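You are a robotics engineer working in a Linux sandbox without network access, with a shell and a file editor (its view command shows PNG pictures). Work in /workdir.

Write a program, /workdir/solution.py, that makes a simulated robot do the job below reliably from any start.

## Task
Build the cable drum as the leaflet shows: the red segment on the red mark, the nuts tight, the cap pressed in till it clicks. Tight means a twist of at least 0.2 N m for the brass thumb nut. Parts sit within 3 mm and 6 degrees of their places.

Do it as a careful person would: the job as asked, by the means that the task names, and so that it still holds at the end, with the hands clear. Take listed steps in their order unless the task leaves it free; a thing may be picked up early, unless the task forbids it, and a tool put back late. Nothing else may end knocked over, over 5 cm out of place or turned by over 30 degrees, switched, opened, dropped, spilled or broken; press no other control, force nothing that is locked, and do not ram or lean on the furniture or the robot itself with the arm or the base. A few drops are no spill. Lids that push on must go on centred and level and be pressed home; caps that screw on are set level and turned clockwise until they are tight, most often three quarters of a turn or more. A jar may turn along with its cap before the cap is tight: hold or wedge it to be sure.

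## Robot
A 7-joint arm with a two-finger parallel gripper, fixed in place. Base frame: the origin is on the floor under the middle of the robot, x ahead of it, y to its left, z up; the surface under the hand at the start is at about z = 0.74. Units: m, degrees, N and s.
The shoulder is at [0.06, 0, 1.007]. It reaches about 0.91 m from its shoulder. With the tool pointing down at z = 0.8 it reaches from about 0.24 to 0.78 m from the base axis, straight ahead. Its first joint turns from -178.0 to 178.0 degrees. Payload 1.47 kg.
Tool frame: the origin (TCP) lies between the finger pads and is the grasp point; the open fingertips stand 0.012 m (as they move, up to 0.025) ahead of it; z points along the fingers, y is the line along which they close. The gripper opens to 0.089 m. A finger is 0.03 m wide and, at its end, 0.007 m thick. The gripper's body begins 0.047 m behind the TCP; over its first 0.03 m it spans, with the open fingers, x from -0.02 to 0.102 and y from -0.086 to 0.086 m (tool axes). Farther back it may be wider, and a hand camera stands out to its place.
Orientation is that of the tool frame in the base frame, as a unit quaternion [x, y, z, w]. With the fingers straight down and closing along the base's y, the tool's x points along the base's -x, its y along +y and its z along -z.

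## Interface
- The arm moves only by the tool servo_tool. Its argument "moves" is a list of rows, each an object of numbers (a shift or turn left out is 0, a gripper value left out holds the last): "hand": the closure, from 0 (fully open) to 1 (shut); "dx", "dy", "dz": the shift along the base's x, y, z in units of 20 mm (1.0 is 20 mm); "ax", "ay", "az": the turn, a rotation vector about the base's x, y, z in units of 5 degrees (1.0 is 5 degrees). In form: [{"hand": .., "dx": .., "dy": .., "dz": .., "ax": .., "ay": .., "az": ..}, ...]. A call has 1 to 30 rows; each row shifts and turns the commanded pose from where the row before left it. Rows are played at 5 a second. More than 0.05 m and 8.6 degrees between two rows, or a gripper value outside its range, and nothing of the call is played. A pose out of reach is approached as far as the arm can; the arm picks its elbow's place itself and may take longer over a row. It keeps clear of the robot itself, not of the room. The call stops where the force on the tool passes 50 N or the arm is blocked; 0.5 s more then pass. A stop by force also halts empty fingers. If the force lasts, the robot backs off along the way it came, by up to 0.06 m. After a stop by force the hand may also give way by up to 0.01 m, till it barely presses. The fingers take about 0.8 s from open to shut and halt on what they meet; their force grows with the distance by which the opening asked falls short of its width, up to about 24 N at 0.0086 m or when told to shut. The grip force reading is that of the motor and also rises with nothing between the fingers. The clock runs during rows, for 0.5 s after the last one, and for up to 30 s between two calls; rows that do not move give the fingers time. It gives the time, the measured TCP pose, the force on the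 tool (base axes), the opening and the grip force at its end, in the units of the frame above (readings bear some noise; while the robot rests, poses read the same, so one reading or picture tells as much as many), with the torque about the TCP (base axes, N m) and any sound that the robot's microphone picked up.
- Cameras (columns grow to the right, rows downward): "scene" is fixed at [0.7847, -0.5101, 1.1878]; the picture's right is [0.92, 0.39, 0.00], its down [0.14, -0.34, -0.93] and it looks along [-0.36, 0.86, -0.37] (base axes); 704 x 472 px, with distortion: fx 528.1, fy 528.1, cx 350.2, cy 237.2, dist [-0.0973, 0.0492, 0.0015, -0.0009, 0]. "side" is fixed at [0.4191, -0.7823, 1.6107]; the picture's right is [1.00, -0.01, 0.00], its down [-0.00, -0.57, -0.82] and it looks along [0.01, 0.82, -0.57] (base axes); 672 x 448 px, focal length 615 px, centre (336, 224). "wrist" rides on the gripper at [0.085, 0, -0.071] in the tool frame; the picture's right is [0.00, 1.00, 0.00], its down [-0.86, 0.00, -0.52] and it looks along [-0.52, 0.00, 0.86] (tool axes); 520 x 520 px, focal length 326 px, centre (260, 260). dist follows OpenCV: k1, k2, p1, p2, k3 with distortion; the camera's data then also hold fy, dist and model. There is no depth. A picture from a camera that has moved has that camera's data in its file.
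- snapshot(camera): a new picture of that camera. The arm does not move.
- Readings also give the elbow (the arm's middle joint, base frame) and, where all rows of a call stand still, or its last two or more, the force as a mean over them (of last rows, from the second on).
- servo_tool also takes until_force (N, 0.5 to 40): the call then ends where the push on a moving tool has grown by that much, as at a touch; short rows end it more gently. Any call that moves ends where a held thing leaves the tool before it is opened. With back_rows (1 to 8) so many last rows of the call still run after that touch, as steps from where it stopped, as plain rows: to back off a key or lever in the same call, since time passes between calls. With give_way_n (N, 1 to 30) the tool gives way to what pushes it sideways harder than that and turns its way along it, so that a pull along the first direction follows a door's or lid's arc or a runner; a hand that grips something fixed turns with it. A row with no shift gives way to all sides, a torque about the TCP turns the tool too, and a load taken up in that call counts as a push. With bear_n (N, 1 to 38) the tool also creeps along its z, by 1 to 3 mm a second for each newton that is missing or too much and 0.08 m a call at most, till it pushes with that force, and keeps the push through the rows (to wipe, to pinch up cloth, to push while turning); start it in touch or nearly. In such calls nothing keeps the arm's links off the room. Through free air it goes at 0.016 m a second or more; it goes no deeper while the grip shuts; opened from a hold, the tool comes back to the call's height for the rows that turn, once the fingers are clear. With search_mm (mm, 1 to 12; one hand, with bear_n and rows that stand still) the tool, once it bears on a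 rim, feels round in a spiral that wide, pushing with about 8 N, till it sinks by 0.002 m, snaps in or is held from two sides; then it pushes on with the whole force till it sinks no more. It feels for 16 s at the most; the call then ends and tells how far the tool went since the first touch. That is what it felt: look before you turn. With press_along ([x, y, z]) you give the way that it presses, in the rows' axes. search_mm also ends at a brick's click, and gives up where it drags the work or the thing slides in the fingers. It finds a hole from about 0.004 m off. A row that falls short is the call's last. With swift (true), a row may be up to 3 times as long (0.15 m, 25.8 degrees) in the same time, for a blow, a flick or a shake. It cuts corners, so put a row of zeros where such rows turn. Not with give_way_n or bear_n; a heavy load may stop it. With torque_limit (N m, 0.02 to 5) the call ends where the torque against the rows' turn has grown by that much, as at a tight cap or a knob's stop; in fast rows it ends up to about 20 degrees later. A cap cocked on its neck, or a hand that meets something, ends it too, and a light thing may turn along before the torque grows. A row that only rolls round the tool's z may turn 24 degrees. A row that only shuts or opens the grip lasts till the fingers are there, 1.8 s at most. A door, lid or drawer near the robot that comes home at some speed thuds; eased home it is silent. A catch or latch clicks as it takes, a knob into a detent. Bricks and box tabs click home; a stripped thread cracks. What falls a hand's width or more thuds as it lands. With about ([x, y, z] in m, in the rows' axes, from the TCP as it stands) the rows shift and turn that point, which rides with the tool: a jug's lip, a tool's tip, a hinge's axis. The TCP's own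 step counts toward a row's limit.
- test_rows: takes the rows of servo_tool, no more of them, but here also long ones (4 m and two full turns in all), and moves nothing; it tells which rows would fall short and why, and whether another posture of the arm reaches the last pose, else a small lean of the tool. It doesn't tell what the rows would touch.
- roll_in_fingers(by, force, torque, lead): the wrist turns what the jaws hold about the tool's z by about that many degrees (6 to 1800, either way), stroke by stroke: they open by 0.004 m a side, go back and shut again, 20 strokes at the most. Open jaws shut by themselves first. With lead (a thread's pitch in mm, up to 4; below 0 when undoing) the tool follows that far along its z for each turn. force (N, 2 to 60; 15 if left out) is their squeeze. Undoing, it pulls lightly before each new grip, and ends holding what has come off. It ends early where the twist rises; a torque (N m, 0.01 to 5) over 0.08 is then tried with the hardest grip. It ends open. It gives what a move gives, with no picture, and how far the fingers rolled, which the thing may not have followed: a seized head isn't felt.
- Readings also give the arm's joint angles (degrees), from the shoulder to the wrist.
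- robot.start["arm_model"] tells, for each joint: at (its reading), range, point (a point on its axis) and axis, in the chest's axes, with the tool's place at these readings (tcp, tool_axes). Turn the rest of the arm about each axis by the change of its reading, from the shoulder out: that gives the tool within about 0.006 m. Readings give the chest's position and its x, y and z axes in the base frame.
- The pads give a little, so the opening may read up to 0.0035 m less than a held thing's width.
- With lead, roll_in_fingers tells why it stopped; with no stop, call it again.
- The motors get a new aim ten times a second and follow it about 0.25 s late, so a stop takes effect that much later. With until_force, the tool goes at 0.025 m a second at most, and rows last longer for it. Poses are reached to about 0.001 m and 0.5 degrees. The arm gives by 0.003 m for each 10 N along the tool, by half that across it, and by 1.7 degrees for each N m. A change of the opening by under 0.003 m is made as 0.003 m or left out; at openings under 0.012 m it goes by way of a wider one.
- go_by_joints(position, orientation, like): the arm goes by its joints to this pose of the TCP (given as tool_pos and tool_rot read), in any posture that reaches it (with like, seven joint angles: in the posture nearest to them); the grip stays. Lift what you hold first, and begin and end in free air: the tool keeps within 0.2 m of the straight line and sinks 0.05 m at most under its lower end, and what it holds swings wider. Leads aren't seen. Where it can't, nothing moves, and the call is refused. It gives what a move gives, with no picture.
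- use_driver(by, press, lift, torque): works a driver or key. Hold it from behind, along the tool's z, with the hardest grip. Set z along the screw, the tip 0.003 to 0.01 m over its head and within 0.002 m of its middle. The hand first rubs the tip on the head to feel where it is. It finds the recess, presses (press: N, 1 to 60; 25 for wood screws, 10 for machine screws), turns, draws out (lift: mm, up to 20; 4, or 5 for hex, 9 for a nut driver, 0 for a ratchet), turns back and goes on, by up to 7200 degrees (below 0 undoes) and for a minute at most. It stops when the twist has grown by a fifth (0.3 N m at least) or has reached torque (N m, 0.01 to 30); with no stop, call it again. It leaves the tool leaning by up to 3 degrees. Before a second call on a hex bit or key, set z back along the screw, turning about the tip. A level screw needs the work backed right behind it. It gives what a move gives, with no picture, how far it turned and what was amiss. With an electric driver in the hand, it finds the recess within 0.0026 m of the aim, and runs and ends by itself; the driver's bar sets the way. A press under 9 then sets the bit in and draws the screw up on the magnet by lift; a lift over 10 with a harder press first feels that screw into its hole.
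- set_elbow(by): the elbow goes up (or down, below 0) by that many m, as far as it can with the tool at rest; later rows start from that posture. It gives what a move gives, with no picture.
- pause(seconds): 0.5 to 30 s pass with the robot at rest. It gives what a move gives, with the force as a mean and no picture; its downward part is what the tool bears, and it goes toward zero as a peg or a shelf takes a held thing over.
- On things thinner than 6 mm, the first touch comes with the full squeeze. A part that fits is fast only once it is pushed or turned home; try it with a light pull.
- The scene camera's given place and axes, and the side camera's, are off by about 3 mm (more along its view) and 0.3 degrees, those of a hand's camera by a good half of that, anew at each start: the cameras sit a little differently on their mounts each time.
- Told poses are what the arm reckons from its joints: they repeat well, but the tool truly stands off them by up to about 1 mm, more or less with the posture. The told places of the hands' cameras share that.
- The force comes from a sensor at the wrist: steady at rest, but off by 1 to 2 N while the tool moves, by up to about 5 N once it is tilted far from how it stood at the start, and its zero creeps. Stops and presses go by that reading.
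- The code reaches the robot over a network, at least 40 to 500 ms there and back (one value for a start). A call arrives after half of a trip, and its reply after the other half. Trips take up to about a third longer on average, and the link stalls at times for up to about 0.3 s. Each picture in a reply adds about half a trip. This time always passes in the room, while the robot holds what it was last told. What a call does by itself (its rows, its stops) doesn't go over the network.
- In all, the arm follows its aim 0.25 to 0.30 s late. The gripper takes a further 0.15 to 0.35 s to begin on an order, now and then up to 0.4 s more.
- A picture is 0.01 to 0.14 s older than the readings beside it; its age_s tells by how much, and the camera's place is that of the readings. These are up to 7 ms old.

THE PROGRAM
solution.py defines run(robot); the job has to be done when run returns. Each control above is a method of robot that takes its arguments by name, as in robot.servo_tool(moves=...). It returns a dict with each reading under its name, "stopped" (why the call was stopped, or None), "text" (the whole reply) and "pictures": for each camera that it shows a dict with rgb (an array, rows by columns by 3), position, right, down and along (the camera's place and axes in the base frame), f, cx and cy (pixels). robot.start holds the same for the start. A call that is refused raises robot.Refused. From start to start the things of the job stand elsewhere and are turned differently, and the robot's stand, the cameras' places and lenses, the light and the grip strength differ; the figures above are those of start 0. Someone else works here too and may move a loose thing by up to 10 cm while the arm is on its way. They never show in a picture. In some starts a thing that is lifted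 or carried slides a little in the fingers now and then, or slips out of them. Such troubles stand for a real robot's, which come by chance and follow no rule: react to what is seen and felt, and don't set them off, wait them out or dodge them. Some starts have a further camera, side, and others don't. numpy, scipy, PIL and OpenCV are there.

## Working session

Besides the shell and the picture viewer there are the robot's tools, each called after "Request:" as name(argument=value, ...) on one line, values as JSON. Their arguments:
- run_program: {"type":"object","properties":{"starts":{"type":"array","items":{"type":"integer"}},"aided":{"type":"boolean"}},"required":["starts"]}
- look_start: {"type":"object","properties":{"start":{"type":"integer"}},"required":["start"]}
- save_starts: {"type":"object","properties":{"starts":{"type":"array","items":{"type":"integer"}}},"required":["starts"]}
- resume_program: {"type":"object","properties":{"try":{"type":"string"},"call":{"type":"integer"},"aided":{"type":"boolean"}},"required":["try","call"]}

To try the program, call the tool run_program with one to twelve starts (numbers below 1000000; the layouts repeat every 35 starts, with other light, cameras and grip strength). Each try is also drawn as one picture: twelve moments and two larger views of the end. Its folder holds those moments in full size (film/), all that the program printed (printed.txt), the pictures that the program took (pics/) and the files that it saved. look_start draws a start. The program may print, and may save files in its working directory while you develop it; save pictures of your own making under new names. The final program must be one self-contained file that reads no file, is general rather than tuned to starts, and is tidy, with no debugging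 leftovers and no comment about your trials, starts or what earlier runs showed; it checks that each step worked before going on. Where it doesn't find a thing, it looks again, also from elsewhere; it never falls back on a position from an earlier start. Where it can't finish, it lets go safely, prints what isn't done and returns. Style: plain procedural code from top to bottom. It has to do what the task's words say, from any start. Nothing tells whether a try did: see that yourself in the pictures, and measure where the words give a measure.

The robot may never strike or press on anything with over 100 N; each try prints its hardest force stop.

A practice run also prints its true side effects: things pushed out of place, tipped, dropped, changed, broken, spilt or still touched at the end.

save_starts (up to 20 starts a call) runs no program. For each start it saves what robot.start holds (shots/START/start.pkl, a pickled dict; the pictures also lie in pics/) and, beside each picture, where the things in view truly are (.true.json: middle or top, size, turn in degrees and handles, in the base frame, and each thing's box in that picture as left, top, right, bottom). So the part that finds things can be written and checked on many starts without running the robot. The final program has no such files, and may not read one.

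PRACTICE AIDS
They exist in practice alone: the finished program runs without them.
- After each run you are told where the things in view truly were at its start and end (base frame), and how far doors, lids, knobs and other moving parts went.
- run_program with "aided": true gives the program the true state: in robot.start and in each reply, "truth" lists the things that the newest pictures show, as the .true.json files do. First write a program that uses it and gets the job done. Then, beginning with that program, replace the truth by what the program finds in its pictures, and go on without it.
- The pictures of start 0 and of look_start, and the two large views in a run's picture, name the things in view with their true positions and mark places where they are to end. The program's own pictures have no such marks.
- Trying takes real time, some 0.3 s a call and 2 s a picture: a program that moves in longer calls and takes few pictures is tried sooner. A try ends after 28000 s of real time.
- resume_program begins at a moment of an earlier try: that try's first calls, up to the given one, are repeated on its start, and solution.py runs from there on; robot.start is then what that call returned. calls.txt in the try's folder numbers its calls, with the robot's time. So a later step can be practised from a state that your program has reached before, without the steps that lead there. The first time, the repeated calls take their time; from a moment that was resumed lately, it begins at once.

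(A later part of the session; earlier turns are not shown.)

```bash
cd /workdir && wc -l src/*.py && cat src/00_head.py src/01_debug.py src/10_geometry.py src/20_kit.py
```

```text
   15 src/00_head.py
   31 src/01_debug.py
  191 src/10_geometry.py
  129 src/20_kit.py
  233 src/30_arm.py
  203 src/40_seeing.py
   72 src/45_kit_search.py
  272 src/50_finding.py
  178 src/60_grasps.py
  173 src/70_handling.py
  207 src/80_job.py
 1704 total
"""Builds the cable drum of the leaflet: rim segments, sleeves, top cheek, nuts, anchor pin and cap."""
import functools
import itertools
import re

import cv2
import numpy as np
from numpy.linalg import norm
from scipy import ndimage
from scipy.spatial.transform import Rotation

X, Y, Z = np.eye(3)
MM = 0.001


import pickle, time  #D
np.set_printoptions(precision=2, suppress=True, linewidth=200)  #D
LOG = {"file": None, "views": 0, "t": 0}  #D
def log(*words):  #D
    if LOG["file"]: print(f"{LOG['t']:.0f}", *words, file=LOG["file"], flush=True)  #D
def mm(step): return "[" + " ".join(f"{x * 1e3:.1f}" for x in step[:3]) + (" | " + " ".join(f"{x:.1f}" for x in np.degrees(step[3:])) if len(step) > 3 else "") + "]"  #D
def where(job, frame):  #D
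    f = inverse(job["kit"]) @ frame  #D
    return f"{mm(f[:3, 3])} tilt {angle_between(f[:3, 2], Z):.0f} yaw {np.degrees(np.arctan2(f[1, 0], f[0, 0])):.0f}"  #D
def log_call(job, name, arguments, r):  #D
    LOG["t"] = r["t"]; LOG["calls"] = LOG.get("calls", 0) + 1  #D
    extra = {k: v for k, v in r.items() if k not in ("t", "tool_pos", "tool_rot", "wrist_force", "torque", "opening", "grasp_force", "joint angles", "elbow", "text", "pictures", "truth", "chest position", "chest axes", "mean force", "joints allow a turn about the tool's z of") and v is not None and not k.startswith("stopped in")}  #D
    options = {k: v for k, v in arguments.items() if k not in ("moves", "orientation", "position", "like", "until_force")}  #D
    if extra.get("stopped"): extra["stopped"] = extra["stopped"].replace("stopped in ", "").split("; the commanded")[0].replace("the force on the tool changed by as much as was asked", "touch")  #D
    if extra or options or name != "servo_tool": log("      call", LOG["calls"], name.replace("servo_tool", ""), options or "", "F", r["wrist_force"], extra)  #D
def keep_view(job, reply, view):  #D
    LOG["truth"] = reply.get("truth")  #D
    LOG["views"] += 1; LOG["calls"] = LOG.get("calls", 0) + 1; view["n"] = LOG["views"]  #D
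    picture = dict(reply["pictures"]["wrist"]); picture["rgb"] = cv2.imencode(".png", picture["rgb"])[1]  #D
    state = {k: v for k, v in job.items() if k not in ("robot", "reading")}; state["reading"] = {k: v for k, v in job["reading"].items() if k not in ("pictures", "truth")}  #D
    with open("views.pkl", "ab") as f: pickle.dump((picture, state, reply.get("truth")), f)  #D
def true_thing(kind, frame):  #D
    things = LOG.get("truth"); things = things["things"] if isinstance(things, dict) else things  #D
    points = MODELS[kind]["edges"][:, :3]; middle = apply(frame, (points.min(0) + points.max(0)) / 2)  #D
    return middle, min([t for t in things or [] if t["name"] == NAMES[kind]], key=lambda t: norm(middle - t["centre"]), default=None)  #D
def off(kind, frame, axes=np.eye(3)):  #D
    middle, t = true_thing(kind, frame)  #D
    if t is None: return ""  #D
    miss, tilt = (t["centre"] - middle - Z * 0.0003) @ axes, angle_between(frame[:3, 2], Z)  #D
    fold = (lambda a: min(a, 180 - a)) if kind in ("red", "white", "sleeve") else (lambda a: a)  #D
    return f"TRUTH {mm(miss)} tilt {t['tilt']} vs {tilt:.0f}" if norm(miss) > 0.0025 or abs(fold(tilt) - fold(t["tilt"])) > 3 else ""  #D
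# ---------------------------------------------------------------- poses and solids

def turn(vector):
    """Rotation matrix of a rotation vector in radians."""
    return cv2.Rodrigues(np.asarray(vector, float))[0]


def turn_vector(rotation):
    return Rotation.from_matrix(rotation).as_rotvec()


def about(axis, degrees):
    return turn(np.asarray(axis, float) * np.radians(degrees))


def pose(position=(0, 0, 0), rotation=None):
    result = np.eye(4)
    result[:3, 3] = position
    if rotation is not None:
        result[:3, :3] = rotation
    return result


def inverse(frame):
    return pose(-frame[:3, :3].T @ frame[:3, 3], frame[:3, :3].T)


def apply(frame, points):
    return np.asarray(points) @ frame[:3, :3].T + frame[:3, 3]


def shifted(frame, shift):
    return pose(frame[:3, 3] + shift, frame[:3, :3])


def nudged(frame, step):
    """The frame shifted by step[:3] and turned about its own origin by step[3:], both in the parent's axes."""
    return pose(frame[:3, 3] + step[:3], turn(step[3:6]) @ frame[:3, :3])


def difference(goal, frame):
    """The step that nudges frame onto goal."""
    return np.r_[goal[:3, 3] - frame[:3, 3], turn_vector(goal[:3, :3] @ frame[:3, :3].T)]


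def unit(vector):
    return np.asarray(vector, float) / max(norm(vector), 1e-12)


def angle_between(first, second):
    return np.degrees(np.arccos(np.clip(unit(first) @ unit(second), -1, 1)))


def swing(source, target):
    """The shortest rotation that takes one direction to another."""
    axis = np.cross(source, target)
    if norm(axis) < 1e-9:
        axis = np.cross(source, X if abs(source[0]) < 0.9 else Y)
    return about(unit(axis), angle_between(source, target))


def leanings(rings):
    """Rotations that lean the z axis by each (tilt, count) toward that many bearings."""
    return [about(Z, 360 * k / count) @ about(X, tilt) for tilt, count in rings for k in range(count)]


def bearing_of(frame):
    """The compass direction of a frame's x axis, in degrees."""
    return np.degrees(np.arctan2(frame[1, 0], frame[0, 0]))


def polar(radius, degrees, z=0.0):
    return np.array([radius * np.cos(np.radians(degrees)), radius * np.sin(np.radians(degrees)), z])


def disc(radius, low, high, at=(0, 0)):
    return "disc", (radius,), (high - low) / 2, pose((at[0], at[1], (low + high) / 2))


def box(xs, ys, zs, frame=np.eye(4)):
    low, high = np.sort([xs, ys, zs]).T
    half = (high - low) / 2
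    return "box", tuple(half[:2]), half[2], frame @ pose((low + high) / 2)


def arc(inner, outer, half_angle, half_height, at):
    """A ring sector that is symmetric about its y axis."""
    return "arc", (outer, inner, np.radians(half_angle)), half_height, pose(at)


def placed(solids, frame):
    return [(shape, size, height, frame @ own) for shape, size, height, own in solids]


def flat_distance(shape, size, x, y):
    """Signed distance to the cross-section of a solid."""
    if shape == "box":
        dx, dy = abs(x) - size[0], abs(y) - size[1]
        return np.hypot(np.maximum(dx, 0), np.maximum(dy, 0)) + np.minimum(np.maximum(dx, dy), 0)
    radius = np.hypot(x, y)
    if shape == "disc":
        return radius - size[0]
    beyond_end = abs(x) * np.cos(size[2]) - y * np.sin(size[2])
    return np.maximum(np.maximum(radius - size[0], size[1] - radius), beyond_end)


def distance(solid, points):
    """Signed distance from points to a solid."""
    shape, size, height, frame = solid
    local = (points - frame[:3, 3]) @ frame[:3, :3]
    flat, tall = flat_distance(shape, size, local[..., 0], local[..., 1]), abs(local[..., 2]) - height
    return np.hypot(np.maximum(flat, 0), np.maximum(tall, 0)) + np.minimum(np.maximum(flat, tall), 0)


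def hidden(points, eye, solids, grow):
    """Which of the points the solids, grown by a margin, hide from the eye."""
    result = np.zeros(len(points), bool)
    if not len(points):
        return result
    centre = points.mean(0)
    spread, sight = norm(points - centre, axis=1).max(), eye - centre
    for shape, size, height, frame in solids:
        offset = frame[:3, 3] - centre
        aside = offset - sight * min(max(offset @ sight / (sight @ sight), 0), 1)
        if (aside @ aside) ** 0.5 > spread + sum(size[:2]) + height + grow:
            continue
        start = (points - frame[:3, 3]) @ frame[:3, :3]
        ray = (eye - frame[:3, 3]) @ frame[:3, :3] - start + 1e-12
        enter, leave = np.zeros(len(points)), np.ones(len(points))
        for axis, half in enumerate((*size, height)) if shape == "box" else [(2, height)]:
            first, second = (-half - grow - start[:, axis]) / ray[:, axis], (half + grow - start[:, axis]) / ray[:, axis]
            enter, leave = np.maximum(enter, np.minimum(first, second)), np.minimum(leave, np.maximum(first, second))
        if shape != "box":
            square = ray[:, 0] ** 2 + ray[:, 1] ** 2
            middle = -(start[:, 0] * ray[:, 0] + start[:, 1] * ray[:, 1]) / square
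            reach = middle ** 2 - (start[:, 0] ** 2 + start[:, 1] ** 2 - (size[0] + grow) ** 2) / square
            reach = np.sqrt(np.maximum(reach, 0))
            enter, leave = np.maximum(enter, middle - reach), np.minimum(leave, middle + reach)
        hit = leave > enter
        if shape == "arc" and hit.any():
            along = enter[hit, None] + (leave - enter)[hit, None] * np.linspace(0, 1, 14) ** 2
            x, y = start[hit, :1] + along * ray[hit, :1], start[hit, 1:2] + along * ray[hit, 1:2]
            hit[hit] = (flat_distance(shape, size, x, y) < grow).any(1)
        result |= hit
    return result


# ---------------------------------------------------------------- edges of models

def rim(radius, z, at=(0, 0), span=(0, 360), step=0.002):
    """Samples of a circular edge: one row of point and tangent each."""
    count = max(12, int(radius * np.radians(span[1] - span[0]) / step))
    angles = np.radians(span[0] + (span[1] - span[0]) * (np.arange(count) + 0.5) / count)
    cos, sin, one = np.cos(angles), np.sin(angles), np.ones(count)
    return np.c_[at[0] + radius * cos, at[1] + radius * sin, z * one, -sin, cos, 0 * one]


def line(*corners, step=0.002):
    """Samples of the straight edges that join the corners."""
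    rows = []
    for start, end in zip(np.array(corners[:-1], float), np.array(corners[1:], float)):
        count = max(2, int(norm(end - start) / step))
        points = start + (end - start) * ((np.arange(count) + 0.5) / count)[:, None]
        rows.append(np.c_[points, np.tile(unit(end - start), (count, 1))])
    return np.vstack(rows)


def wall(radius, low, high, at=(0, 0), step=0.002):
    """Samples of a cylinder's axis with its radius; the two outlines follow from the eye's place."""
    heights = line((*at[:2], low), (*at[:2], high), step=step)[:, :3]
    return np.c_[heights, np.full(len(heights), radius)]


def model(solids, edges, walls=(), pieces=()):
    """A shape: its solids, its sharp edges, its round walls, and corner points of its coloured convex pieces."""
    return {"solids": solids, "edges": np.vstack(edges), "walls": np.vstack([np.zeros((0, 4)), *walls]), "pieces": pieces}


def outline(shape, frame, eye):
    """Points and tangents, in the model's own axes, of the edges that face the eye."""
    eye = apply(inverse(frame), eye)
    centres, radii = shape["walls"][:, :3], shape["walls"][:, 3:]
    toward = (eye - centres) * [1, 1, 0]
    away = norm(toward, axis=1, keepdims=True) + 1e-9
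    cos = np.minimum(radii / away, 1)
    across = np.cross(toward, Z) / away * np.sqrt(1 - cos ** 2) * radii
    centres = centres + toward / away * cos * radii
    sides = np.vstack([centres + across, centres - across])[np.tile(cos[:, 0] < 0.6, 2)]
    edges = np.vstack([shape["edges"], np.c_[sides, np.tile(Z, (len(sides), 1))]])
    edges = edges[~hidden(edges[:, :3], eye, shape["solids"], -0.0001)]
    return edges[:, :3], edges[:, 3:]


# ---------------------------------------------------------------- the kit
# The kit frame lies on the drum's axis at the top of the parts board; its -y points at the red mark.

TABLE_TOP = -0.013
HUB_TOP, PIN_TOP, STUD_TOP, TUBE_TOP = 0.035, 0.049, 0.081, 0.0895
RIM_RADIUS, STUD_RADIUS = 0.083, 0.054
RIM_TOP = HUB_TOP + 0.024
CHEEK_TOP = RIM_TOP + 0.005
RED_SLOT, WHITE_SLOTS, STUD_ANGLES = 270, (90, 30, 150, 330, 210), (120, 0, 240)
STUDS = [polar(STUD_RADIUS, angle) for angle in STUD_ANGLES]
PINS = [polar(RIM_RADIUS, slot + side) for slot in (RED_SLOT, *WHITE_SLOTS) for side in (-18, 18)]
ANCHOR = polar(RIM_RADIUS, RED_SLOT)

HUB = model(
    [disc(0.1, 0, HUB_TOP), disc(0.0159, HUB_TOP, TUBE_TOP)]
    + [disc(0.003, HUB_TOP, PIN_TOP, at) for at in PINS] + [disc(0.004, HUB_TOP, STUD_TOP, at) for at in STUDS],
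    [rim(0.0998, HUB_TOP, step=0.004), rim(0.0159, TUBE_TOP), rim(0.01355, TUBE_TOP),
     line((0, -0.0706, HUB_TOP), (0.0112, -0.045, HUB_TOP), (-0.0112, -0.045, HUB_TOP), (0, -0.0706, HUB_TOP)),
     line(*[(x, y, HUB_TOP) for x, y in ((-0.0122, -0.099), (-0.0122, -0.0948), (0.0122, -0.0948), (0.0122, -0.099))])]
    + [rim(0.0021, PIN_TOP, at) for at in PINS] + [rim(0.0031, STUD_TOP, at) for at in STUDS],
    [wall(0.0159, HUB_TOP, TUBE_TOP - 0.002, step=0.003)]
    + [wall(0.003, HUB_TOP + 0.002, PIN_TOP - 0.003, at) for at in PINS]
    + [wall(0.004, HUB_TOP + 0.002, STUD_TOP - 0.003, at) for at in STUDS])

BOARD = box((-0.38, 0.38), (-0.165, 0.105), (TABLE_TOP - 0.02, 0))
TABLE = box((-0.585, 0.585), (-0.2, 0.3), (TABLE_TOP - 0.04, TABLE_TOP))
PEGS = [disc(0.003, 0, 0.008, (x, -0.138)) for x in (-0.1, -0.048, 0.004, 0.065, 0.125, 0.185)]
PIN_BLOCK = box((0.322, 0.348), (-0.151, -0.125), (0, 0.028))
LABEL = box((-0.167, -0.089), (0.078, 0.1), (-0.002, 0))
LEAFLET_PLACE, LEAFLET_SLOPE = pose((0, 0.115, TABLE_TOP)), pose(rotation=about(X, -27))
LEAFLET = model([box((-0.218, 0.218), (0, 0.03), (0, 0.305), LEAFLET_SLOPE), box((-0.224, 0.224), (0, 0.2), (0, 0.004))],
                [line(*apply(LEAFLET_SLOPE, [(-0.21, 0, 0), (-0.21, 0, 0.297), (0.21, 0, 0.297), (0.21, 0, 0), (-0.21, 0, 0)]), step=0.01)])
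WALLS = [box((-1, 1), (0.3, 0.5), (-1, 2)), box((-0.8, -0.6), (-1, 1), (-1, 2))]
CHEEK_REST = pose((0.255, 0, 0.013))
CHEEK_STAND = [disc(0.04, 0, 0.008, CHEEK_REST[:2, 3]), disc(0.0125, 0.008, 0.012, CHEEK_REST[:2, 3])]
FURNITURE = [BOARD, TABLE, PIN_BLOCK, *CHEEK_STAND, *PEGS, *WALLS]
ROBOT_FOOT = [box((-0.2, 0.2), (-0.2, 0.2), (0, 0.745)), disc(0.085, 0.7, 1.06, (0.06, 0))]


def segment_model(holes):
    """A rim segment about the middle of its bolt circle, bulging toward +y."""
    centre = np.array([0, -RIM_RADIUS, 0])
    radii, half_angle, faces = (0.072, 0.094), 29.4, (-0.012, 0.012)
    ends = (90 - half_angle, 90 + half_angle)
    edges = [rim(radius, z, centre, ends, 0.003) for radius in radii for z in faces]
    for end in ends:
        corners = [centre + polar(radii[r], end, faces[z]) for r, z in ((0, 0), (0, 1), (1, 1), (1, 0), (0, 0))]
        edges.append(line(*corners, step=0.003))
    edges += [rim(0.0033, z, centre + polar(RIM_RADIUS, 90 + hole), step=0.001) for hole in holes for z in faces]
    cuts = np.array([[centre + polar(radius, angle, z) for radius in radii for z in faces] for angle in np.linspace(*ends, 6)])
    return model([arc(*radii, half_angle, 0.012, centre)], edges, pieces=np.concatenate([cuts[:-1], cuts[1:]], 1))


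def round_model(*profile, bore=0.0):
    """A turned part from its profile of (radius, height) in mm, bottom first, with a bore through it."""
    profile = np.array(profile) * MM
    edges = [rim(*point, step=0.0015) for point in profile] + [rim(bore * MM, z, step=0.0006) for z in profile[[0, -1], 1] if bore]
    steps = [(lower[0], upper[0], lower[1], upper[1]) for lower, upper in zip(profile, profile[1:]) if upper[1] > lower[1]]
    walls = [wall(radius, low, high, step=0.0015) for radius, other, low, high in steps if radius == other]
    pieces = [np.vstack([rim(radius, low, step=0.003), rim(other, high, step=0.003)])[:, :3] for radius, other, low, high in steps if radius > 0.005]
    return model([disc(min(radius, other), low, high) for radius, other, low, high in steps], edges, walls, pieces)


MODELS = {
    "red": segment_model((-18, 0, 18)),
    "white": segment_model((-18, 18)),
    "sleeve": round_model((8, -12), (8, 12), bore=4.5),
    "nut": round_model((8, -8), (8, -2), (12.7, -2), (12.7, 8), bore=4),
    "pin": round_model((3, -33.5), (3, -7.5), (9, -7.5), (9, 7.5)),
    "cap": round_model((11.7, -15), (13.2, -13), (13.2, -5), (16, -5), (16, 3.5), (14.5, 5)),
    "cheek": model(
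        [disc(0.1, -0.005, 0), disc(0.0228, 0, 0.015)],
        [rim(0.0997, 0, step=0.004), rim(0.0228, 0.015), rim(0.0167, 0.015)]
        + [rim(radius, 0, ANCHOR) for radius in (0.0037, 0.00935, 0.01295)] + [rim(0.0048, 0, at) for at in STUDS],
        [wall(0.0228, 0, 0.015)]),
}
SEGMENTS, ROUND = ("red", "white"), ("sleeve", "nut", "pin", "cap")
NAMES = {"red": "red rim segment", "white": "white rim segment", "sleeve": "spacer sleeve", "cheek": "top drum cheek",
         "nut": "brass thumb nut", "pin": "anchor pin", "cap": "shaft cap"}
COUNTS = {"red": 1, "white": 5, "sleeve": 3, "cheek": 1, "nut": 3, "pin": 1, "cap": 1}
HUES = {"red": 20, "white": 122, "sleeve": 122, "nut": -88, "pin": -108, "cap": -30, "cheek": 122}


# ---------------------------------------------------------------- the hand

OPEN = 0.0887


def fingertip(opening):
    """How far the fingertips stand ahead of the TCP."""
    return np.sqrt(0.055 ** 2 - (opening / 2 - 0.009) ** 2) - 0.0299


def finger_solids(opening):
    """Pad plate, rib, knuckle and link of both fingers in the tool frame."""
    tip = fingertip(opening)
    pieces = ((0.015, 0, 0.007, 0, 0.039), (0.006, 0.004, 0.014, 0.0095, 0.04),
              (0.014, 0.003, 0.019, 0.038, 0.07), (0.01, 0.015, 0.034, 0.048, 0.072), (0.01, 0.03, 0.05, 0.06, 0.085))
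    return [box((-x, x), (side * (opening / 2 + inner), side * (opening / 2 + outer)), (tip - back, tip - front))
            for x, inner, outer, front, back in pieces for side in (-1, 1)]


HAND_BODY = [box((-0.024, 0.026), (-0.052, 0.052), (-0.08, -0.047)), box((-0.04, 0.04), (-0.052, 0.052), (-0.15, -0.08)),
             box((-0.066, -0.04), (-0.025, 0.025), (-0.135, -0.078)), box((0.07, 0.106), (-0.016, 0.016), (-0.1, -0.058))]


def skin(solid, step):
    """Points spread over the surface of a solid."""
    shape, size, height, frame = solid
    if shape == "box":
        axes = [np.linspace(-half, half, int(2 * half / step) + 2) for half in (*size, height)]
        grid = np.stack(np.meshgrid(*axes), -1).reshape(-1, 3)
        return apply(frame, grid[np.isclose(abs(grid), (*size, height)).any(1)])
    radii, span = (size[:2], 90 + np.degrees(size[2]) * np.array([-1, 1])) if shape == "arc" else (size, (0, 360))
    levels = np.linspace(-height, height, int(2 * height / step) + 2)
    return apply(frame, np.vstack([rim(radius, z, span=span, step=step)[:, :3] for radius in radii for z in levels]))


def spheres_on(solids, step, room):
    """Points over solids, each with the room it wants around it."""
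    return np.vstack([np.zeros((0, 4))] + [np.c_[points, np.full(len(points), room)] for points in (skin(solid, step) for solid in solids)])


@functools.lru_cache(64)
def hand_spheres(opening):
    fingers = finger_solids(opening)
    return np.vstack([spheres_on(fingers[:4], 0.005, 0.0008), spheres_on(fingers[4:], 0.009, 0.002), spheres_on(HAND_BODY, 0.018, 0.005)])
```

```bash
cd /workdir && cat src/30_arm.py src/40_seeing.py
```

```text
# ---------------------------------------------------------------- the arm

def arm_sizes(start):
    """The shoulder's place and the (forward, up) extent of upper arm, forearm and wrist with all joints at zero."""
    told, undo, points = start["arm_model"], np.eye(4), []
    for point, axis, reading in zip(told["point"], told["axis"], told["at"]):
        points.append(apply(undo, point))
        undo = undo @ pose(point, about(unit(axis), -reading)) @ pose(-np.array(point))
    links = np.diff([points[0], points[3], points[5], apply(undo, told["tcp"])], axis=0)[:, ::2]
    return {"shoulder": points[0] + start["chest position"], "links": links}


def solve_arm(job, tools):
    """Elbow-up joint angles for tool poses, the reach left to spare, and spheres around wrist and forearm."""
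    upper, fore, hand = job["arm"]["links"]
    long_upper, long_fore = norm(upper), norm(fore)
    position, tool_x, tool_y, tool_z = (np.asarray(tools)[:, None, :3, k] for k in (3, 0, 1, 2))

    def chain(roll):
        offset = tool_x * np.cos(roll)[..., None] - tool_y * np.sin(roll)[..., None]
        wrist = position - hand[1] * tool_z + hand[0] * offset
        x, y, z = np.moveaxis(wrist - job["arm"]["shoulder"], -1, 0)
        span = np.sqrt(x * x + y * y + z * z)
        bend = np.arccos(np.clip((span ** 2 - long_upper ** 2 - long_fore ** 2) / (2 * long_upper * long_fore), -1, 1))
        rise = np.arctan2(np.hypot(x, y), z) - np.arctan2(long_fore * np.sin(bend), long_upper + long_fore * np.cos(bend))
        first, pitch = np.arctan2(y, x), rise + bend - np.arctan2(*fore)
        second = rise - np.arctan2(*upper)
        forearm = np.stack([np.sin(pitch) * np.cos(first), np.sin(pitch) * np.sin(first), np.cos(pitch)], -1)
        side = np.stack([-np.sin(first), np.cos(first), 0 * first], -1)
        hinge = np.cross(offset, tool_z)
        fifth = np.arctan2((np.cross(side, hinge) * forearm).sum(-1), (side * hinge).sum(-1))
        sixth = np.arctan2((np.cross(hinge, forearm) * tool_z).sum(-1), (forearm * tool_z).sum(-1))
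        joints = np.stack([first, second, 0 * first, pitch - second, fifth, sixth, roll + 0 * first], -1)
        return (hinge * forearm).sum(-1), joints, long_upper + long_fore - span, wrist, forearm

    rolls = np.radians(np.arange(-180, 181, 10.0))
    skew, joints = chain(rolls[None])[:2]
    crossing = skew[:, :-1] * skew[:, 1:] <= 0
    best = np.where(crossing, abs(joints[:, :-1, 4]), 9).argmin(1)
    before, after = skew[np.arange(len(best)), best], skew[np.arange(len(best)), best + 1]
    roll = rolls[best] + np.radians(10) * np.clip(before / (before - after + 1e-12), 0, 1)
    _, joints, spare, wrist, forearm = chain(roll[:, None])
    centres = [position - back * tool_z for back in (0.16, 0.2, 0.25)] + [wrist - back * forearm for back in (0, 0.08, 0.16, 0.24)]
    return np.degrees(joints[:, 0]), spare[:, 0], np.concatenate(centres, 1)


def strain(joints, spare):
    """A cost of arm postures that is infinite where the arm cannot work."""
    fourth, fifth, sixth, seventh = joints[:, 3], abs(joints[:, 4]), joints[:, 5], abs(joints[:, 6])
    possible = (spare > 0.005) & (fourth < 168) & (fifth < 120) & (sixth > -60) & (sixth < 128) & (seventh < 155)
    cost = (np.maximum(0.03 - spare, 0) * 60 + np.maximum(seventh - 100, 0) / 40 + np.maximum(fifth - 60, 0) / 60
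            + np.maximum(fourth - 150, 0) / 20 + np.maximum(20 - sixth, 0) / 60)
    return np.where(possible, cost, np.inf)


def obstacles(job, without=None):
    """Every known solid in the base frame but one part."""
    solids = ROBOT_FOOT + placed(FURNITURE + HUB["solids"], job["kit"]) + placed(LEAFLET["solids"], job["leaflet"])
    for part in job["parts"]:
        if part is not without and part is not job["held"]:
            solids += placed(MODELS[part["kind"]]["solids"], part["pose"])
    return solids


def clearance(tools, spheres, arm, solids):
    """For each tool pose, how much more room than it wants the hand and the arm have, up to 1 cm."""
    tools = np.asarray(tools)
    points = np.concatenate([spheres[:, :3] @ tools[:, :3, :3].transpose(0, 2, 1) + tools[:, None, :3, 3], arm], 1)
    radii = np.tile(np.r_[spheres[:, 3], np.full(arm.shape[1], 0.055)], len(tools))
    owner = np.repeat(np.arange(len(tools)), points.shape[1])
    points = points.reshape(-1, 3)
    low, high = (points - radii[:, None] - 0.01).T.copy(), (points + radii[:, None] + 0.01).T.copy()
    result = np.full(len(tools), 0.01)
    for solid in solids:
        shape, size, height, frame = solid
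        extent = abs(frame[:3, :3]) @ [size[0], size[1] if shape == "box" else size[0], height]
        near = np.flatnonzero(low[2] < frame[2, 3] + extent[2])
        for axis in (0, 1):
            near = near[(low[axis, near] < frame[axis, 3] + extent[axis]) & (high[axis, near] > frame[axis, 3] - extent[axis])]
        np.minimum.at(result, owner[near], distance(solid, points[near]) - radii[near])
    return result


def rate_poses(job, tools, spheres, solids):
    """The cost of putting the hand at each of the poses; infinite where it is out of reach or has no room."""
    tools = np.asarray(tools)
    joints, spare, arm = solve_arm(job, tools)
    cost = strain(joints, spare)
    usable = np.flatnonzero(np.isfinite(cost))
    for first in range(0, len(usable), 100):
        batch = usable[first:first + 100]
        room = clearance(tools[batch], spheres, arm[batch], solids)
        cost[batch] += np.where(room < 0, np.inf, np.maximum(0.003 - room, 0) * 300)
    return cost


# ---------------------------------------------------------------- moving

def command(job, name, **arguments):
    """Calls a control of the robot and keeps its readings."""
    reply = getattr(job["robot"], name)(**arguments)
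    job["reading"] = reply
    job["clicked"] |= any(sound in str(reply.get("heard")) for sound in ("click", "snap"))
    log_call(job, name, arguments, reply)  #D
    return reply


def tool_pose(job):
    return pose(job["reading"]["tool_pos"], Rotation.from_quat(job["reading"]["tool_rot"]).as_matrix())


def tool_rotation(heading, tilt):
    """Fingers down with the camera toward the heading; a positive tilt raises the camera."""
    return about(Z, heading) @ about(Y, -tilt) @ about(X, 180)


def roll_between(start, goal):
    """The turn about the tool's z, in degrees, that is left once the tool points the goal's way."""
    left = (swing(start[:3, 2], goal[:3, 2]) @ start[:3, :3]).T @ goal[:3, :3]
    return np.degrees(np.arctan2(left[1, 0], left[0, 0]))


def sweep(start, goal, step, angle_step=6.0, roll=None):
    """Poses along the straight way from start to goal, with a given roll about the tool's z if it matters."""
    roll = roll_between(start, goal) if roll is None else roll
    tilt, shift = turn_vector(swing(start[:3, 2], goal[:3, 2])), goal[:3, 3] - start[:3, 3]
    count = int(max(norm(shift) / step, np.hypot(roll, np.degrees(norm(tilt))) / angle_step)) + 1
    return [pose(start[:3, 3] + share * shift, turn(share * tilt) @ start[:3, :3] @ about(Z, share * roll))
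            for share in np.arange(1, count + 1) / count]


def rows_along(start, poses):
    steps = [difference(after, before) for before, after in zip([start, *poses], poses)]
    return [dict(zip(("dx", "dy", "dz", "ax", "ay", "az"), map(float, np.r_[step[:3] / 0.02, np.degrees(step[3:]) / 5])))
            for step in steps]


def follow(job, poses, rest=1, **options):
    """Plays a list of poses; tells whether the arm got through them unstopped."""
    for first in range(0, len(poses), 26):
        rows = rows_along(tool_pose(job), poses[first:first + 26])
        if command(job, "servo_tool", moves=rows + [{}] * rest, **options)["stopped"]:
            return False
    return True


def glide(job, goal, step=0.02, rest=1, **options):
    return follow(job, sweep(tool_pose(job), goal, step), rest, **options)


def set_hand(job, opening):
    command(job, "servo_tool", moves=[{"hand": float(np.clip(1 - opening / OPEN, 0, 1))}])


def moving_spheres(job):
    """The hand as it stands with what it carries."""
    load = placed(MODELS[job["held"]["kind"]]["solids"], job["grip"]) if job["held"] else []
    return np.vstack([hand_spheres(round(job["reading"]["opening"], 3)), spheres_on(load, 0.006, 0.001)])


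def raised(job, tool, height):
    """The pose lifted to at least a height over the board, and drawn in where the arm would be stretched."""
    tool = shifted(tool, Z * max(job["kit"][2, 3] + height - tool[2, 3], 0))
    inward = unit((job["arm"]["shoulder"] - tool[:3, 3]) * [1, 1, 0])
    return shifted(tool, inward * 1.1 * max(0.012 - solve_arm(job, [tool])[1][0], 0)) if height > 0 else tool


def find_route(job, goal):
    """The lowest free way to the goal: up, across, with the wrist turning within its range, and down."""
    start, solids = tool_pose(job), obstacles(job)
    spheres = moving_spheres(job)
    joints, _, arm = solve_arm(job, [start, goal])
    wanted_room = min(0.008, clearance([start, goal], spheres, arm, solids).min() - 0.001)
    wrist_turn = joints[1, 6] - job["reading"]["joint angles"][6]
    front = apply(job["kit"], (0, -0.1, 0))
    short = norm((goal - start)[:2, 3]) < 0.03
    for detour, height in itertools.product((False, True), (0, 0.08, 0.1, 0.125, 0.15, 0.18, 0.22, 0.27, 0.33)[not short:]):
        first, last = raised(job, start, height), raised(job, goal, height)
        roll = roll_between(first, last)
        roll += 360 * round((wrist_turn - roll) / 360)
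        across = sweep(first, last, 0.025, 7.0, roll)
        if detour:
            bulge = (front - across[len(across) // 2][:3, 3]) * [1, 1, 0]
            across = sweep(first, last, 0.025 / (1 + 3 * norm(bulge) / (norm(last[:3, 3] - first[:3, 3]) + 0.02)), 7.0, roll)
            across = [shifted(step, bulge * np.sin(np.pi * (k + 1) / len(across))) for k, step in enumerate(across)]
        way = sweep(start, first, 0.02) + across + sweep(last, goal, 0.02)
        joints, spare, arm = solve_arm(job, way)
        if spare.min() < 0.002 or joints[:, 3].max() > 172 or joints[:, 5].max() > 135:
            continue
        room = clearance(way, spheres, arm, solids)
        ends = np.minimum(*(norm(np.array(way)[:, :3, 3] - end[:3, 3], axis=1) for end in (start, goal)))
        if (room >= np.minimum(wanted_room + ends * 0.1, 0.008)).all():
            return way
    return None


def change_posture(job, goal):
    """Goes by joints, well above the bench, to the elbow-up posture over the goal."""
    above = raised(job, goal, 0.3)
    glide(job, raised(job, tool_pose(job), 0.3))
    like = [float(angle) for angle in solve_arm(job, [above])[0][0]]
    try:
        command(job, "go_by_joints", position=above[:3, 3].tolist(), like=like,
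                orientation=Rotation.from_matrix(above[:3, :3]).as_quat().tolist())
    except job["robot"].Refused:
        pass


def posture_has_drifted(job):
    now, wanted = np.array(job["reading"]["joint angles"]), solve_arm(job, [tool_pose(job)])[0][0]
    return abs(now[2]) > 70 or abs(now[4] - wanted[4]) > 50 or abs(now[6] - wanted[6]) > 50


def has_dropped(job):
    return job["held"] is not None and job["reading"]["opening"] < 0.005


def travel(job, goal):
    """Takes the hand to a pose in free air; tells whether it arrived."""
    for attempt in range(3):
        if attempt or (not job["held"] and posture_has_drifted(job)):
            change_posture(job, goal)
        way = find_route(job, goal)
        if way and follow(job, way):
            error = difference(goal, tool_pose(job))
            if norm(error[:3]) < 0.004 and norm(error[3:]) < 0.03:
                return True
        log("   travel failed", way is not None, mm(difference(goal, tool_pose(job))), job["reading"]["joint angles"], solve_arm(job, [goal])[0][0].round())  #D
        if has_dropped(job):
            break
    return False


# ---------------------------------------------------------------- pictures

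def camera_pose(picture):
    axes = Rotation.from_matrix(np.c_[picture["right"], picture["down"], picture["along"]]).as_matrix()
    return pose(picture["position"], axes)


def stress_colour(levels):
    """Scales up colour against brightness, so that outlines count for more than shadows and highlights."""
    return 3 * levels - 2 * levels.mean(-1, keepdims=True)


def make_view(job, picture):
    """A picture made ready for measuring: its camera, the hand in it, and maps of its edges and colours."""
    image, centre = picture["rgb"].astype(np.float32), np.array([picture["cx"], picture["cy"]]) - 0.5
    if picture.get("dist") is not None:
        matrix = np.array([[picture["f"], 0, centre[0]], [0, picture.get("fy", picture["f"]), centre[1]], [0, 0, 1]])
        square = matrix.copy()
        square[1, 1] = picture["f"]
        image = cv2.undistort(image, matrix, np.array(picture["dist"], float), None, square)
    levels = stress_colour(np.log(cv2.GaussianBlur(image, (0, 0), 0.9) + 20))
    dx, dy = (cv2.Sobel(levels, cv2.CV_32F, *order, scale=0.125) for order in ((1, 0), (0, 1)))
    power = (dx * dx + dy * dy).mean(2)
    grain = np.dstack([(dx * dx - dy * dy).mean(2), 2 * (dx * dy).mean(2)]) / (power + 0.04 ** 2)[..., None]
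    smooth = cv2.GaussianBlur(image, (0, 0), 1)
    tool = tool_pose(job)
    return {"image": image, "grain": grain, "glare": np.clip((smooth.max(2) - 235) / 15, 0, 1), "tints": {},
            "chroma": np.log(smooth[..., ::2] + 4) - np.log(smooth[..., 1:2] + 4), "focal": picture["f"], "centre": centre,
            "told": camera_pose(picture), "camera": camera_pose(picture) @ job["mount"],
            "tool": tool, "hand": placed(finger_solids(job["reading"]["opening"]) + HAND_BODY[:1], tool)}


def take_view(job):
    reply = job["robot"].snapshot(camera="wrist")
    view = make_view(job, reply["pictures"]["wrist"])
    keep_view(job, reply, view)  #D
    return view


def project(view, points):
    local = (points - view["camera"][:3, 3]) @ view["camera"][:3, :3]
    return local[..., :2] / np.maximum(local[..., 2:], 1e-3) * view["focal"] + view["centre"]


def sample(image, pixels):
    """Values of an image at a two-dimensional array of pixels; zero outside it."""
    return cv2.remap(image, pixels.astype(np.float32), None, cv2.INTER_LINEAR)


def in_sight(view, points, blockers):
    """Which points lie in the picture with neither the hand nor any of the solids before them."""
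    pixels, eye = project(view, points), view["camera"][:3, 3]
    inside = (pixels > 4).all(1) & (pixels < np.array(view["image"].shape[1::-1]) - 5).all(1)
    inside[inside] = ~hidden(points[inside], eye, view["hand"], 0.0012) & ~hidden(points[inside], eye, blockers, -0.001)
    return inside


def tint(job, view, kind):
    """How much each pixel has the colour of a kind of part, judged against the colour of the wood."""
    hue = HUES[kind]
    if hue not in view["tints"]:
        red, blue = np.moveaxis(view["chroma"] - job["wood"], -1, 0)
        off = (np.degrees(np.arctan2(blue, red)) - hue + 180) % 360 - 180
        match = np.clip(np.hypot(red, blue) / 0.1 - 0.6, 0, 1) * np.exp(-(off / 32) ** 4)
        if hue == HUES["white"]:
            discs = np.zeros(match.shape, np.uint8)
            for solid in obstacles(job):
                if solid[0] == "disc" and solid[1][0] > 0.099:
                    corners = np.clip(project(view, skin(solid, 0.02)), -2000, 2000)
                    cv2.fillConvexPoly(discs, cv2.convexHull(corners.astype(np.int32)), 1)
            match *= np.where(discs, np.clip(view["image"].mean(2) / job["wood level"] * 2.5 - 1.9, 0, 1), 1)
        view["tints"][hue] = np.maximum(match, 0.7 * view["glare"]).astype(np.float32)
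    return view["tints"][hue]


def measure_wood(job, views):
    """Takes the colour and the brightness of the board as the standard for this light."""
    spots, values = apply(job["kit"], np.mgrid[-0.37:0.37:0.005, -0.16:0.1:0.005, 0:1].reshape(3, -1).T), []
    for view in views:
        columns, rows = project(view, spots[in_sight(view, spots, obstacles(job))]).astype(int).T
        values.append(np.c_[view["chroma"][rows, columns], view["image"][rows, columns].mean(1)])
    *job["wood"], job["wood level"] = np.median(np.vstack(values), 0)


def edge_agreement(view, grain, points, tangents):
    """How well the picture shows edges that run along the tangents at the points."""
    pixels = project(view, points)
    x, y = np.moveaxis(project(view, points + tangents * 1e-4) - pixels, -1, 0)
    found = sample(grain, pixels)
    return (found[..., 0] * (y * y - x * x) - found[..., 1] * 2 * x * y) / (x * x + y * y + 1e-9)


# ---------------------------------------------------------------- fitting models to pictures

def seen_edges(view, shape, frame, blockers):
    points, tangents = outline(shape, frame, view["camera"][:3, 3])
    points, tangents = apply(frame, points), tangents @ frame[:3, :3].T
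    keep = in_sight(view, points, blockers)
    return points[keep], tangents[keep]


def match_edges(view, shape, frame, blockers, reach):
    """For each edge sample in sight: its miss in pixels, a weight, the point, and the miss's gradient in space."""
    points, tangents = seen_edges(view, shape, frame, blockers)
    if not len(points):
        return np.zeros(0), np.zeros(0), points, points
    pixels = project(view, points)
    along = project(view, points + tangents * 1e-4) - pixels
    along /= norm(along, axis=1, keepdims=True) + 1e-12
    normals, steps = along[:, ::-1] * [1, -1], np.arange(-reach - 1.5, reach + 1.6, 0.5)
    profile = sum(sample(view["image"], (pixels + side * along)[:, None] + steps[:, None] * normals[:, None]) for side in (-1, 0, 1)) / 3
    slope = profile[:, 4:] + profile[:, 3:-1] - profile[:, 1:-3] - profile[:, :-4]
    slope = np.sqrt((stress_colour(slope / (profile.mean(1, keepdims=True) + 30)) ** 2).mean(2))
    middle, steps, rows = slope[:, 1:-1], steps[3:-3], np.arange(len(points))
    peaks = middle * ((middle >= slope[:, :-2]) & (middle > slope[:, 2:]))
    best = (np.minimum(peaks, 0.5 + 0.1 * peaks) * np.exp(-0.5 * (steps / reach) ** 2)).argmax(1)
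    before, top, after = (slope[rows, best + k] for k in range(3))
    misses = steps[best] + np.clip(0.25 * (before - after) / np.minimum(before - 2 * top + after, -1e-6), -0.5, 0.5)
    gradients = np.stack([((project(view, points + axis * 1e-5) - pixels) * normals).sum(1) for axis in (X, Y, Z)], 1) / 1e-5
    return misses, np.clip(peaks[rows, best] / 0.3 - 0.15, 0, 1), points, gradients


def robust_step(misses, weights, rates, stiffness, pull, reach):
    """The step that best explains the misses, held by springs toward a given step."""
    step = np.zeros(rates.shape[1])
    for scale in (reach, reach / 2, reach / 3, reach / 4):
        trust = weights / (1 + ((misses - rates @ step) / scale) ** 2)
        step = np.linalg.solve(rates.T @ (rates * trust[:, None]) + stiffness, rates.T @ (trust * misses) + stiffness @ pull)
    return step


def fit(views, shape, frame, blockers, reaches, slack, axes=np.eye(3)):
    """Moves a model's pose onto the edges in the views; slack is how far it may be off along and about the axes."""
    guess, springs = frame, np.kron(np.eye(2), axes) * 2 / slack
    for reach in reaches:
        misses, weights, points, gradients = map(np.concatenate, zip(*(match_edges(view, shape, frame, blockers, reach) for view in views)))
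        rates = np.c_[gradients, np.cross(points - frame[:3, 3], gradients)]
        frame = nudged(frame, robust_step(misses, weights, rates, springs @ springs.T, difference(guess, frame), reach))
    return frame


def edge_quality(views, shape, frame, blockers):
    """The share of a model's edges in sight that the views confirm."""
    total, count = 0, 20
    for view in views:
        points, tangents = seen_edges(view, shape, frame, blockers)
        if len(points):
            total, count = total + edge_agreement(view, view["grain"], points[:, None], tangents[:, None]).sum(), count + len(points)
    return total / count


def calibrate(job, views):
    """Finds the hub's pose and the way the wrist camera sits on its mount from views of the hub."""
    stiffness = np.diag(4 / np.square([0.02, 0.02, 0.01, 2e-5, 2e-5, 0.1] + [0.004] * 3 + [0.01] * 3 + [0.0001] * 3 * len(views)))
    offsets = np.zeros((len(views), 3))
    for reach in (12, 9, 7, 5, 4, 3, 2, 2):
        blocks = []
        for index, view in enumerate(views):
            view["camera"] = camera = shifted(view["told"] @ job["mount"], offsets[index])
            misses, weights, points, gradients = match_edges(view, HUB, job["kit"], [], reach)
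            blocks.append(np.c_[misses, weights, gradients, np.cross(points - job["kit"][:3, 3], gradients), -gradients @ camera[:3, :3],
                                np.cross(gradients, points - camera[:3, 3]) @ camera[:3, :3], np.kron(np.eye(len(views))[index], -gradients)])
        table, pull = np.vstack(blocks), np.r_[np.zeros(6), difference(np.eye(4), job["mount"]), -offsets.ravel()]
        step = robust_step(table[:, 0], table[:, 1], table[:, 2:], stiffness, pull, reach)
        job["kit"], job["mount"] = nudged(job["kit"], step[:6]), job["mount"] @ nudged(np.eye(4), step[6:12])
        offsets += step[12:].reshape(-1, 3)
    quality = edge_quality(views, HUB, job["kit"], [])
    for view in views:
        view["camera"] = view["told"] @ job["mount"]
    return quality


# ---------------------------------------------------------------- looking

LOOKING = [tool_rotation(heading, tilt) for heading in range(0, 360, 15) for tilt in (-10, 0, 12, 25, 38, 50, 60)]


def viewpoint(job, target, away, wish, heading=None, without=None):
    """A free pose whose camera sees the target from a distance, as nearly as can be from the wished direction."""
    sight = job["camera_on_tool"][:3, :3] @ unit((0, -0.1, 1))
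    tools = []
    for rotation, extra in itertools.product(LOOKING, (1, 1.25)):
        tools.append(pose(target - rotation @ (sight * away * extra + job["camera_on_tool"][:3, 3]), rotation))
    tools, now = np.array(tools), tool_pose(job)
    heading = now[:3, 0] if heading is None else heading
    cost = np.array([angle_between(-tool[:3, :3] @ sight, wish) / 12 + angle_between(tool[:3, 0], heading) / 90 for tool in tools])
    cost += np.tile([0, 1], len(LOOKING)) + strain(*solve_arm(job, tools)[:2])
    spheres, solids = moving_spheres(job) + [0, 0, 0, 0.008], obstacles(job)
    blockers = obstacles(job, without)
    for index in np.argsort(cost)[:80]:
        eye = (tools[index] @ job["camera_on_tool"])[:3, 3]
        if np.isfinite(cost[index] + rate_poses(job, tools[[index]], spheres, solids)[0]):
            if without is None or not hidden(target[None], eye, blockers, 0)[0]:
                return tools[index]
    return None


def look(job, target, away, wish=Z, heading=None, without=None):
    """Goes to look at a point; gives a list of the one view, or an empty list if it cannot be had."""
    goal = viewpoint(job, target, away, wish, heading, without)
    return [take_view(job)] if goal is not None and travel(job, goal) else []
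```

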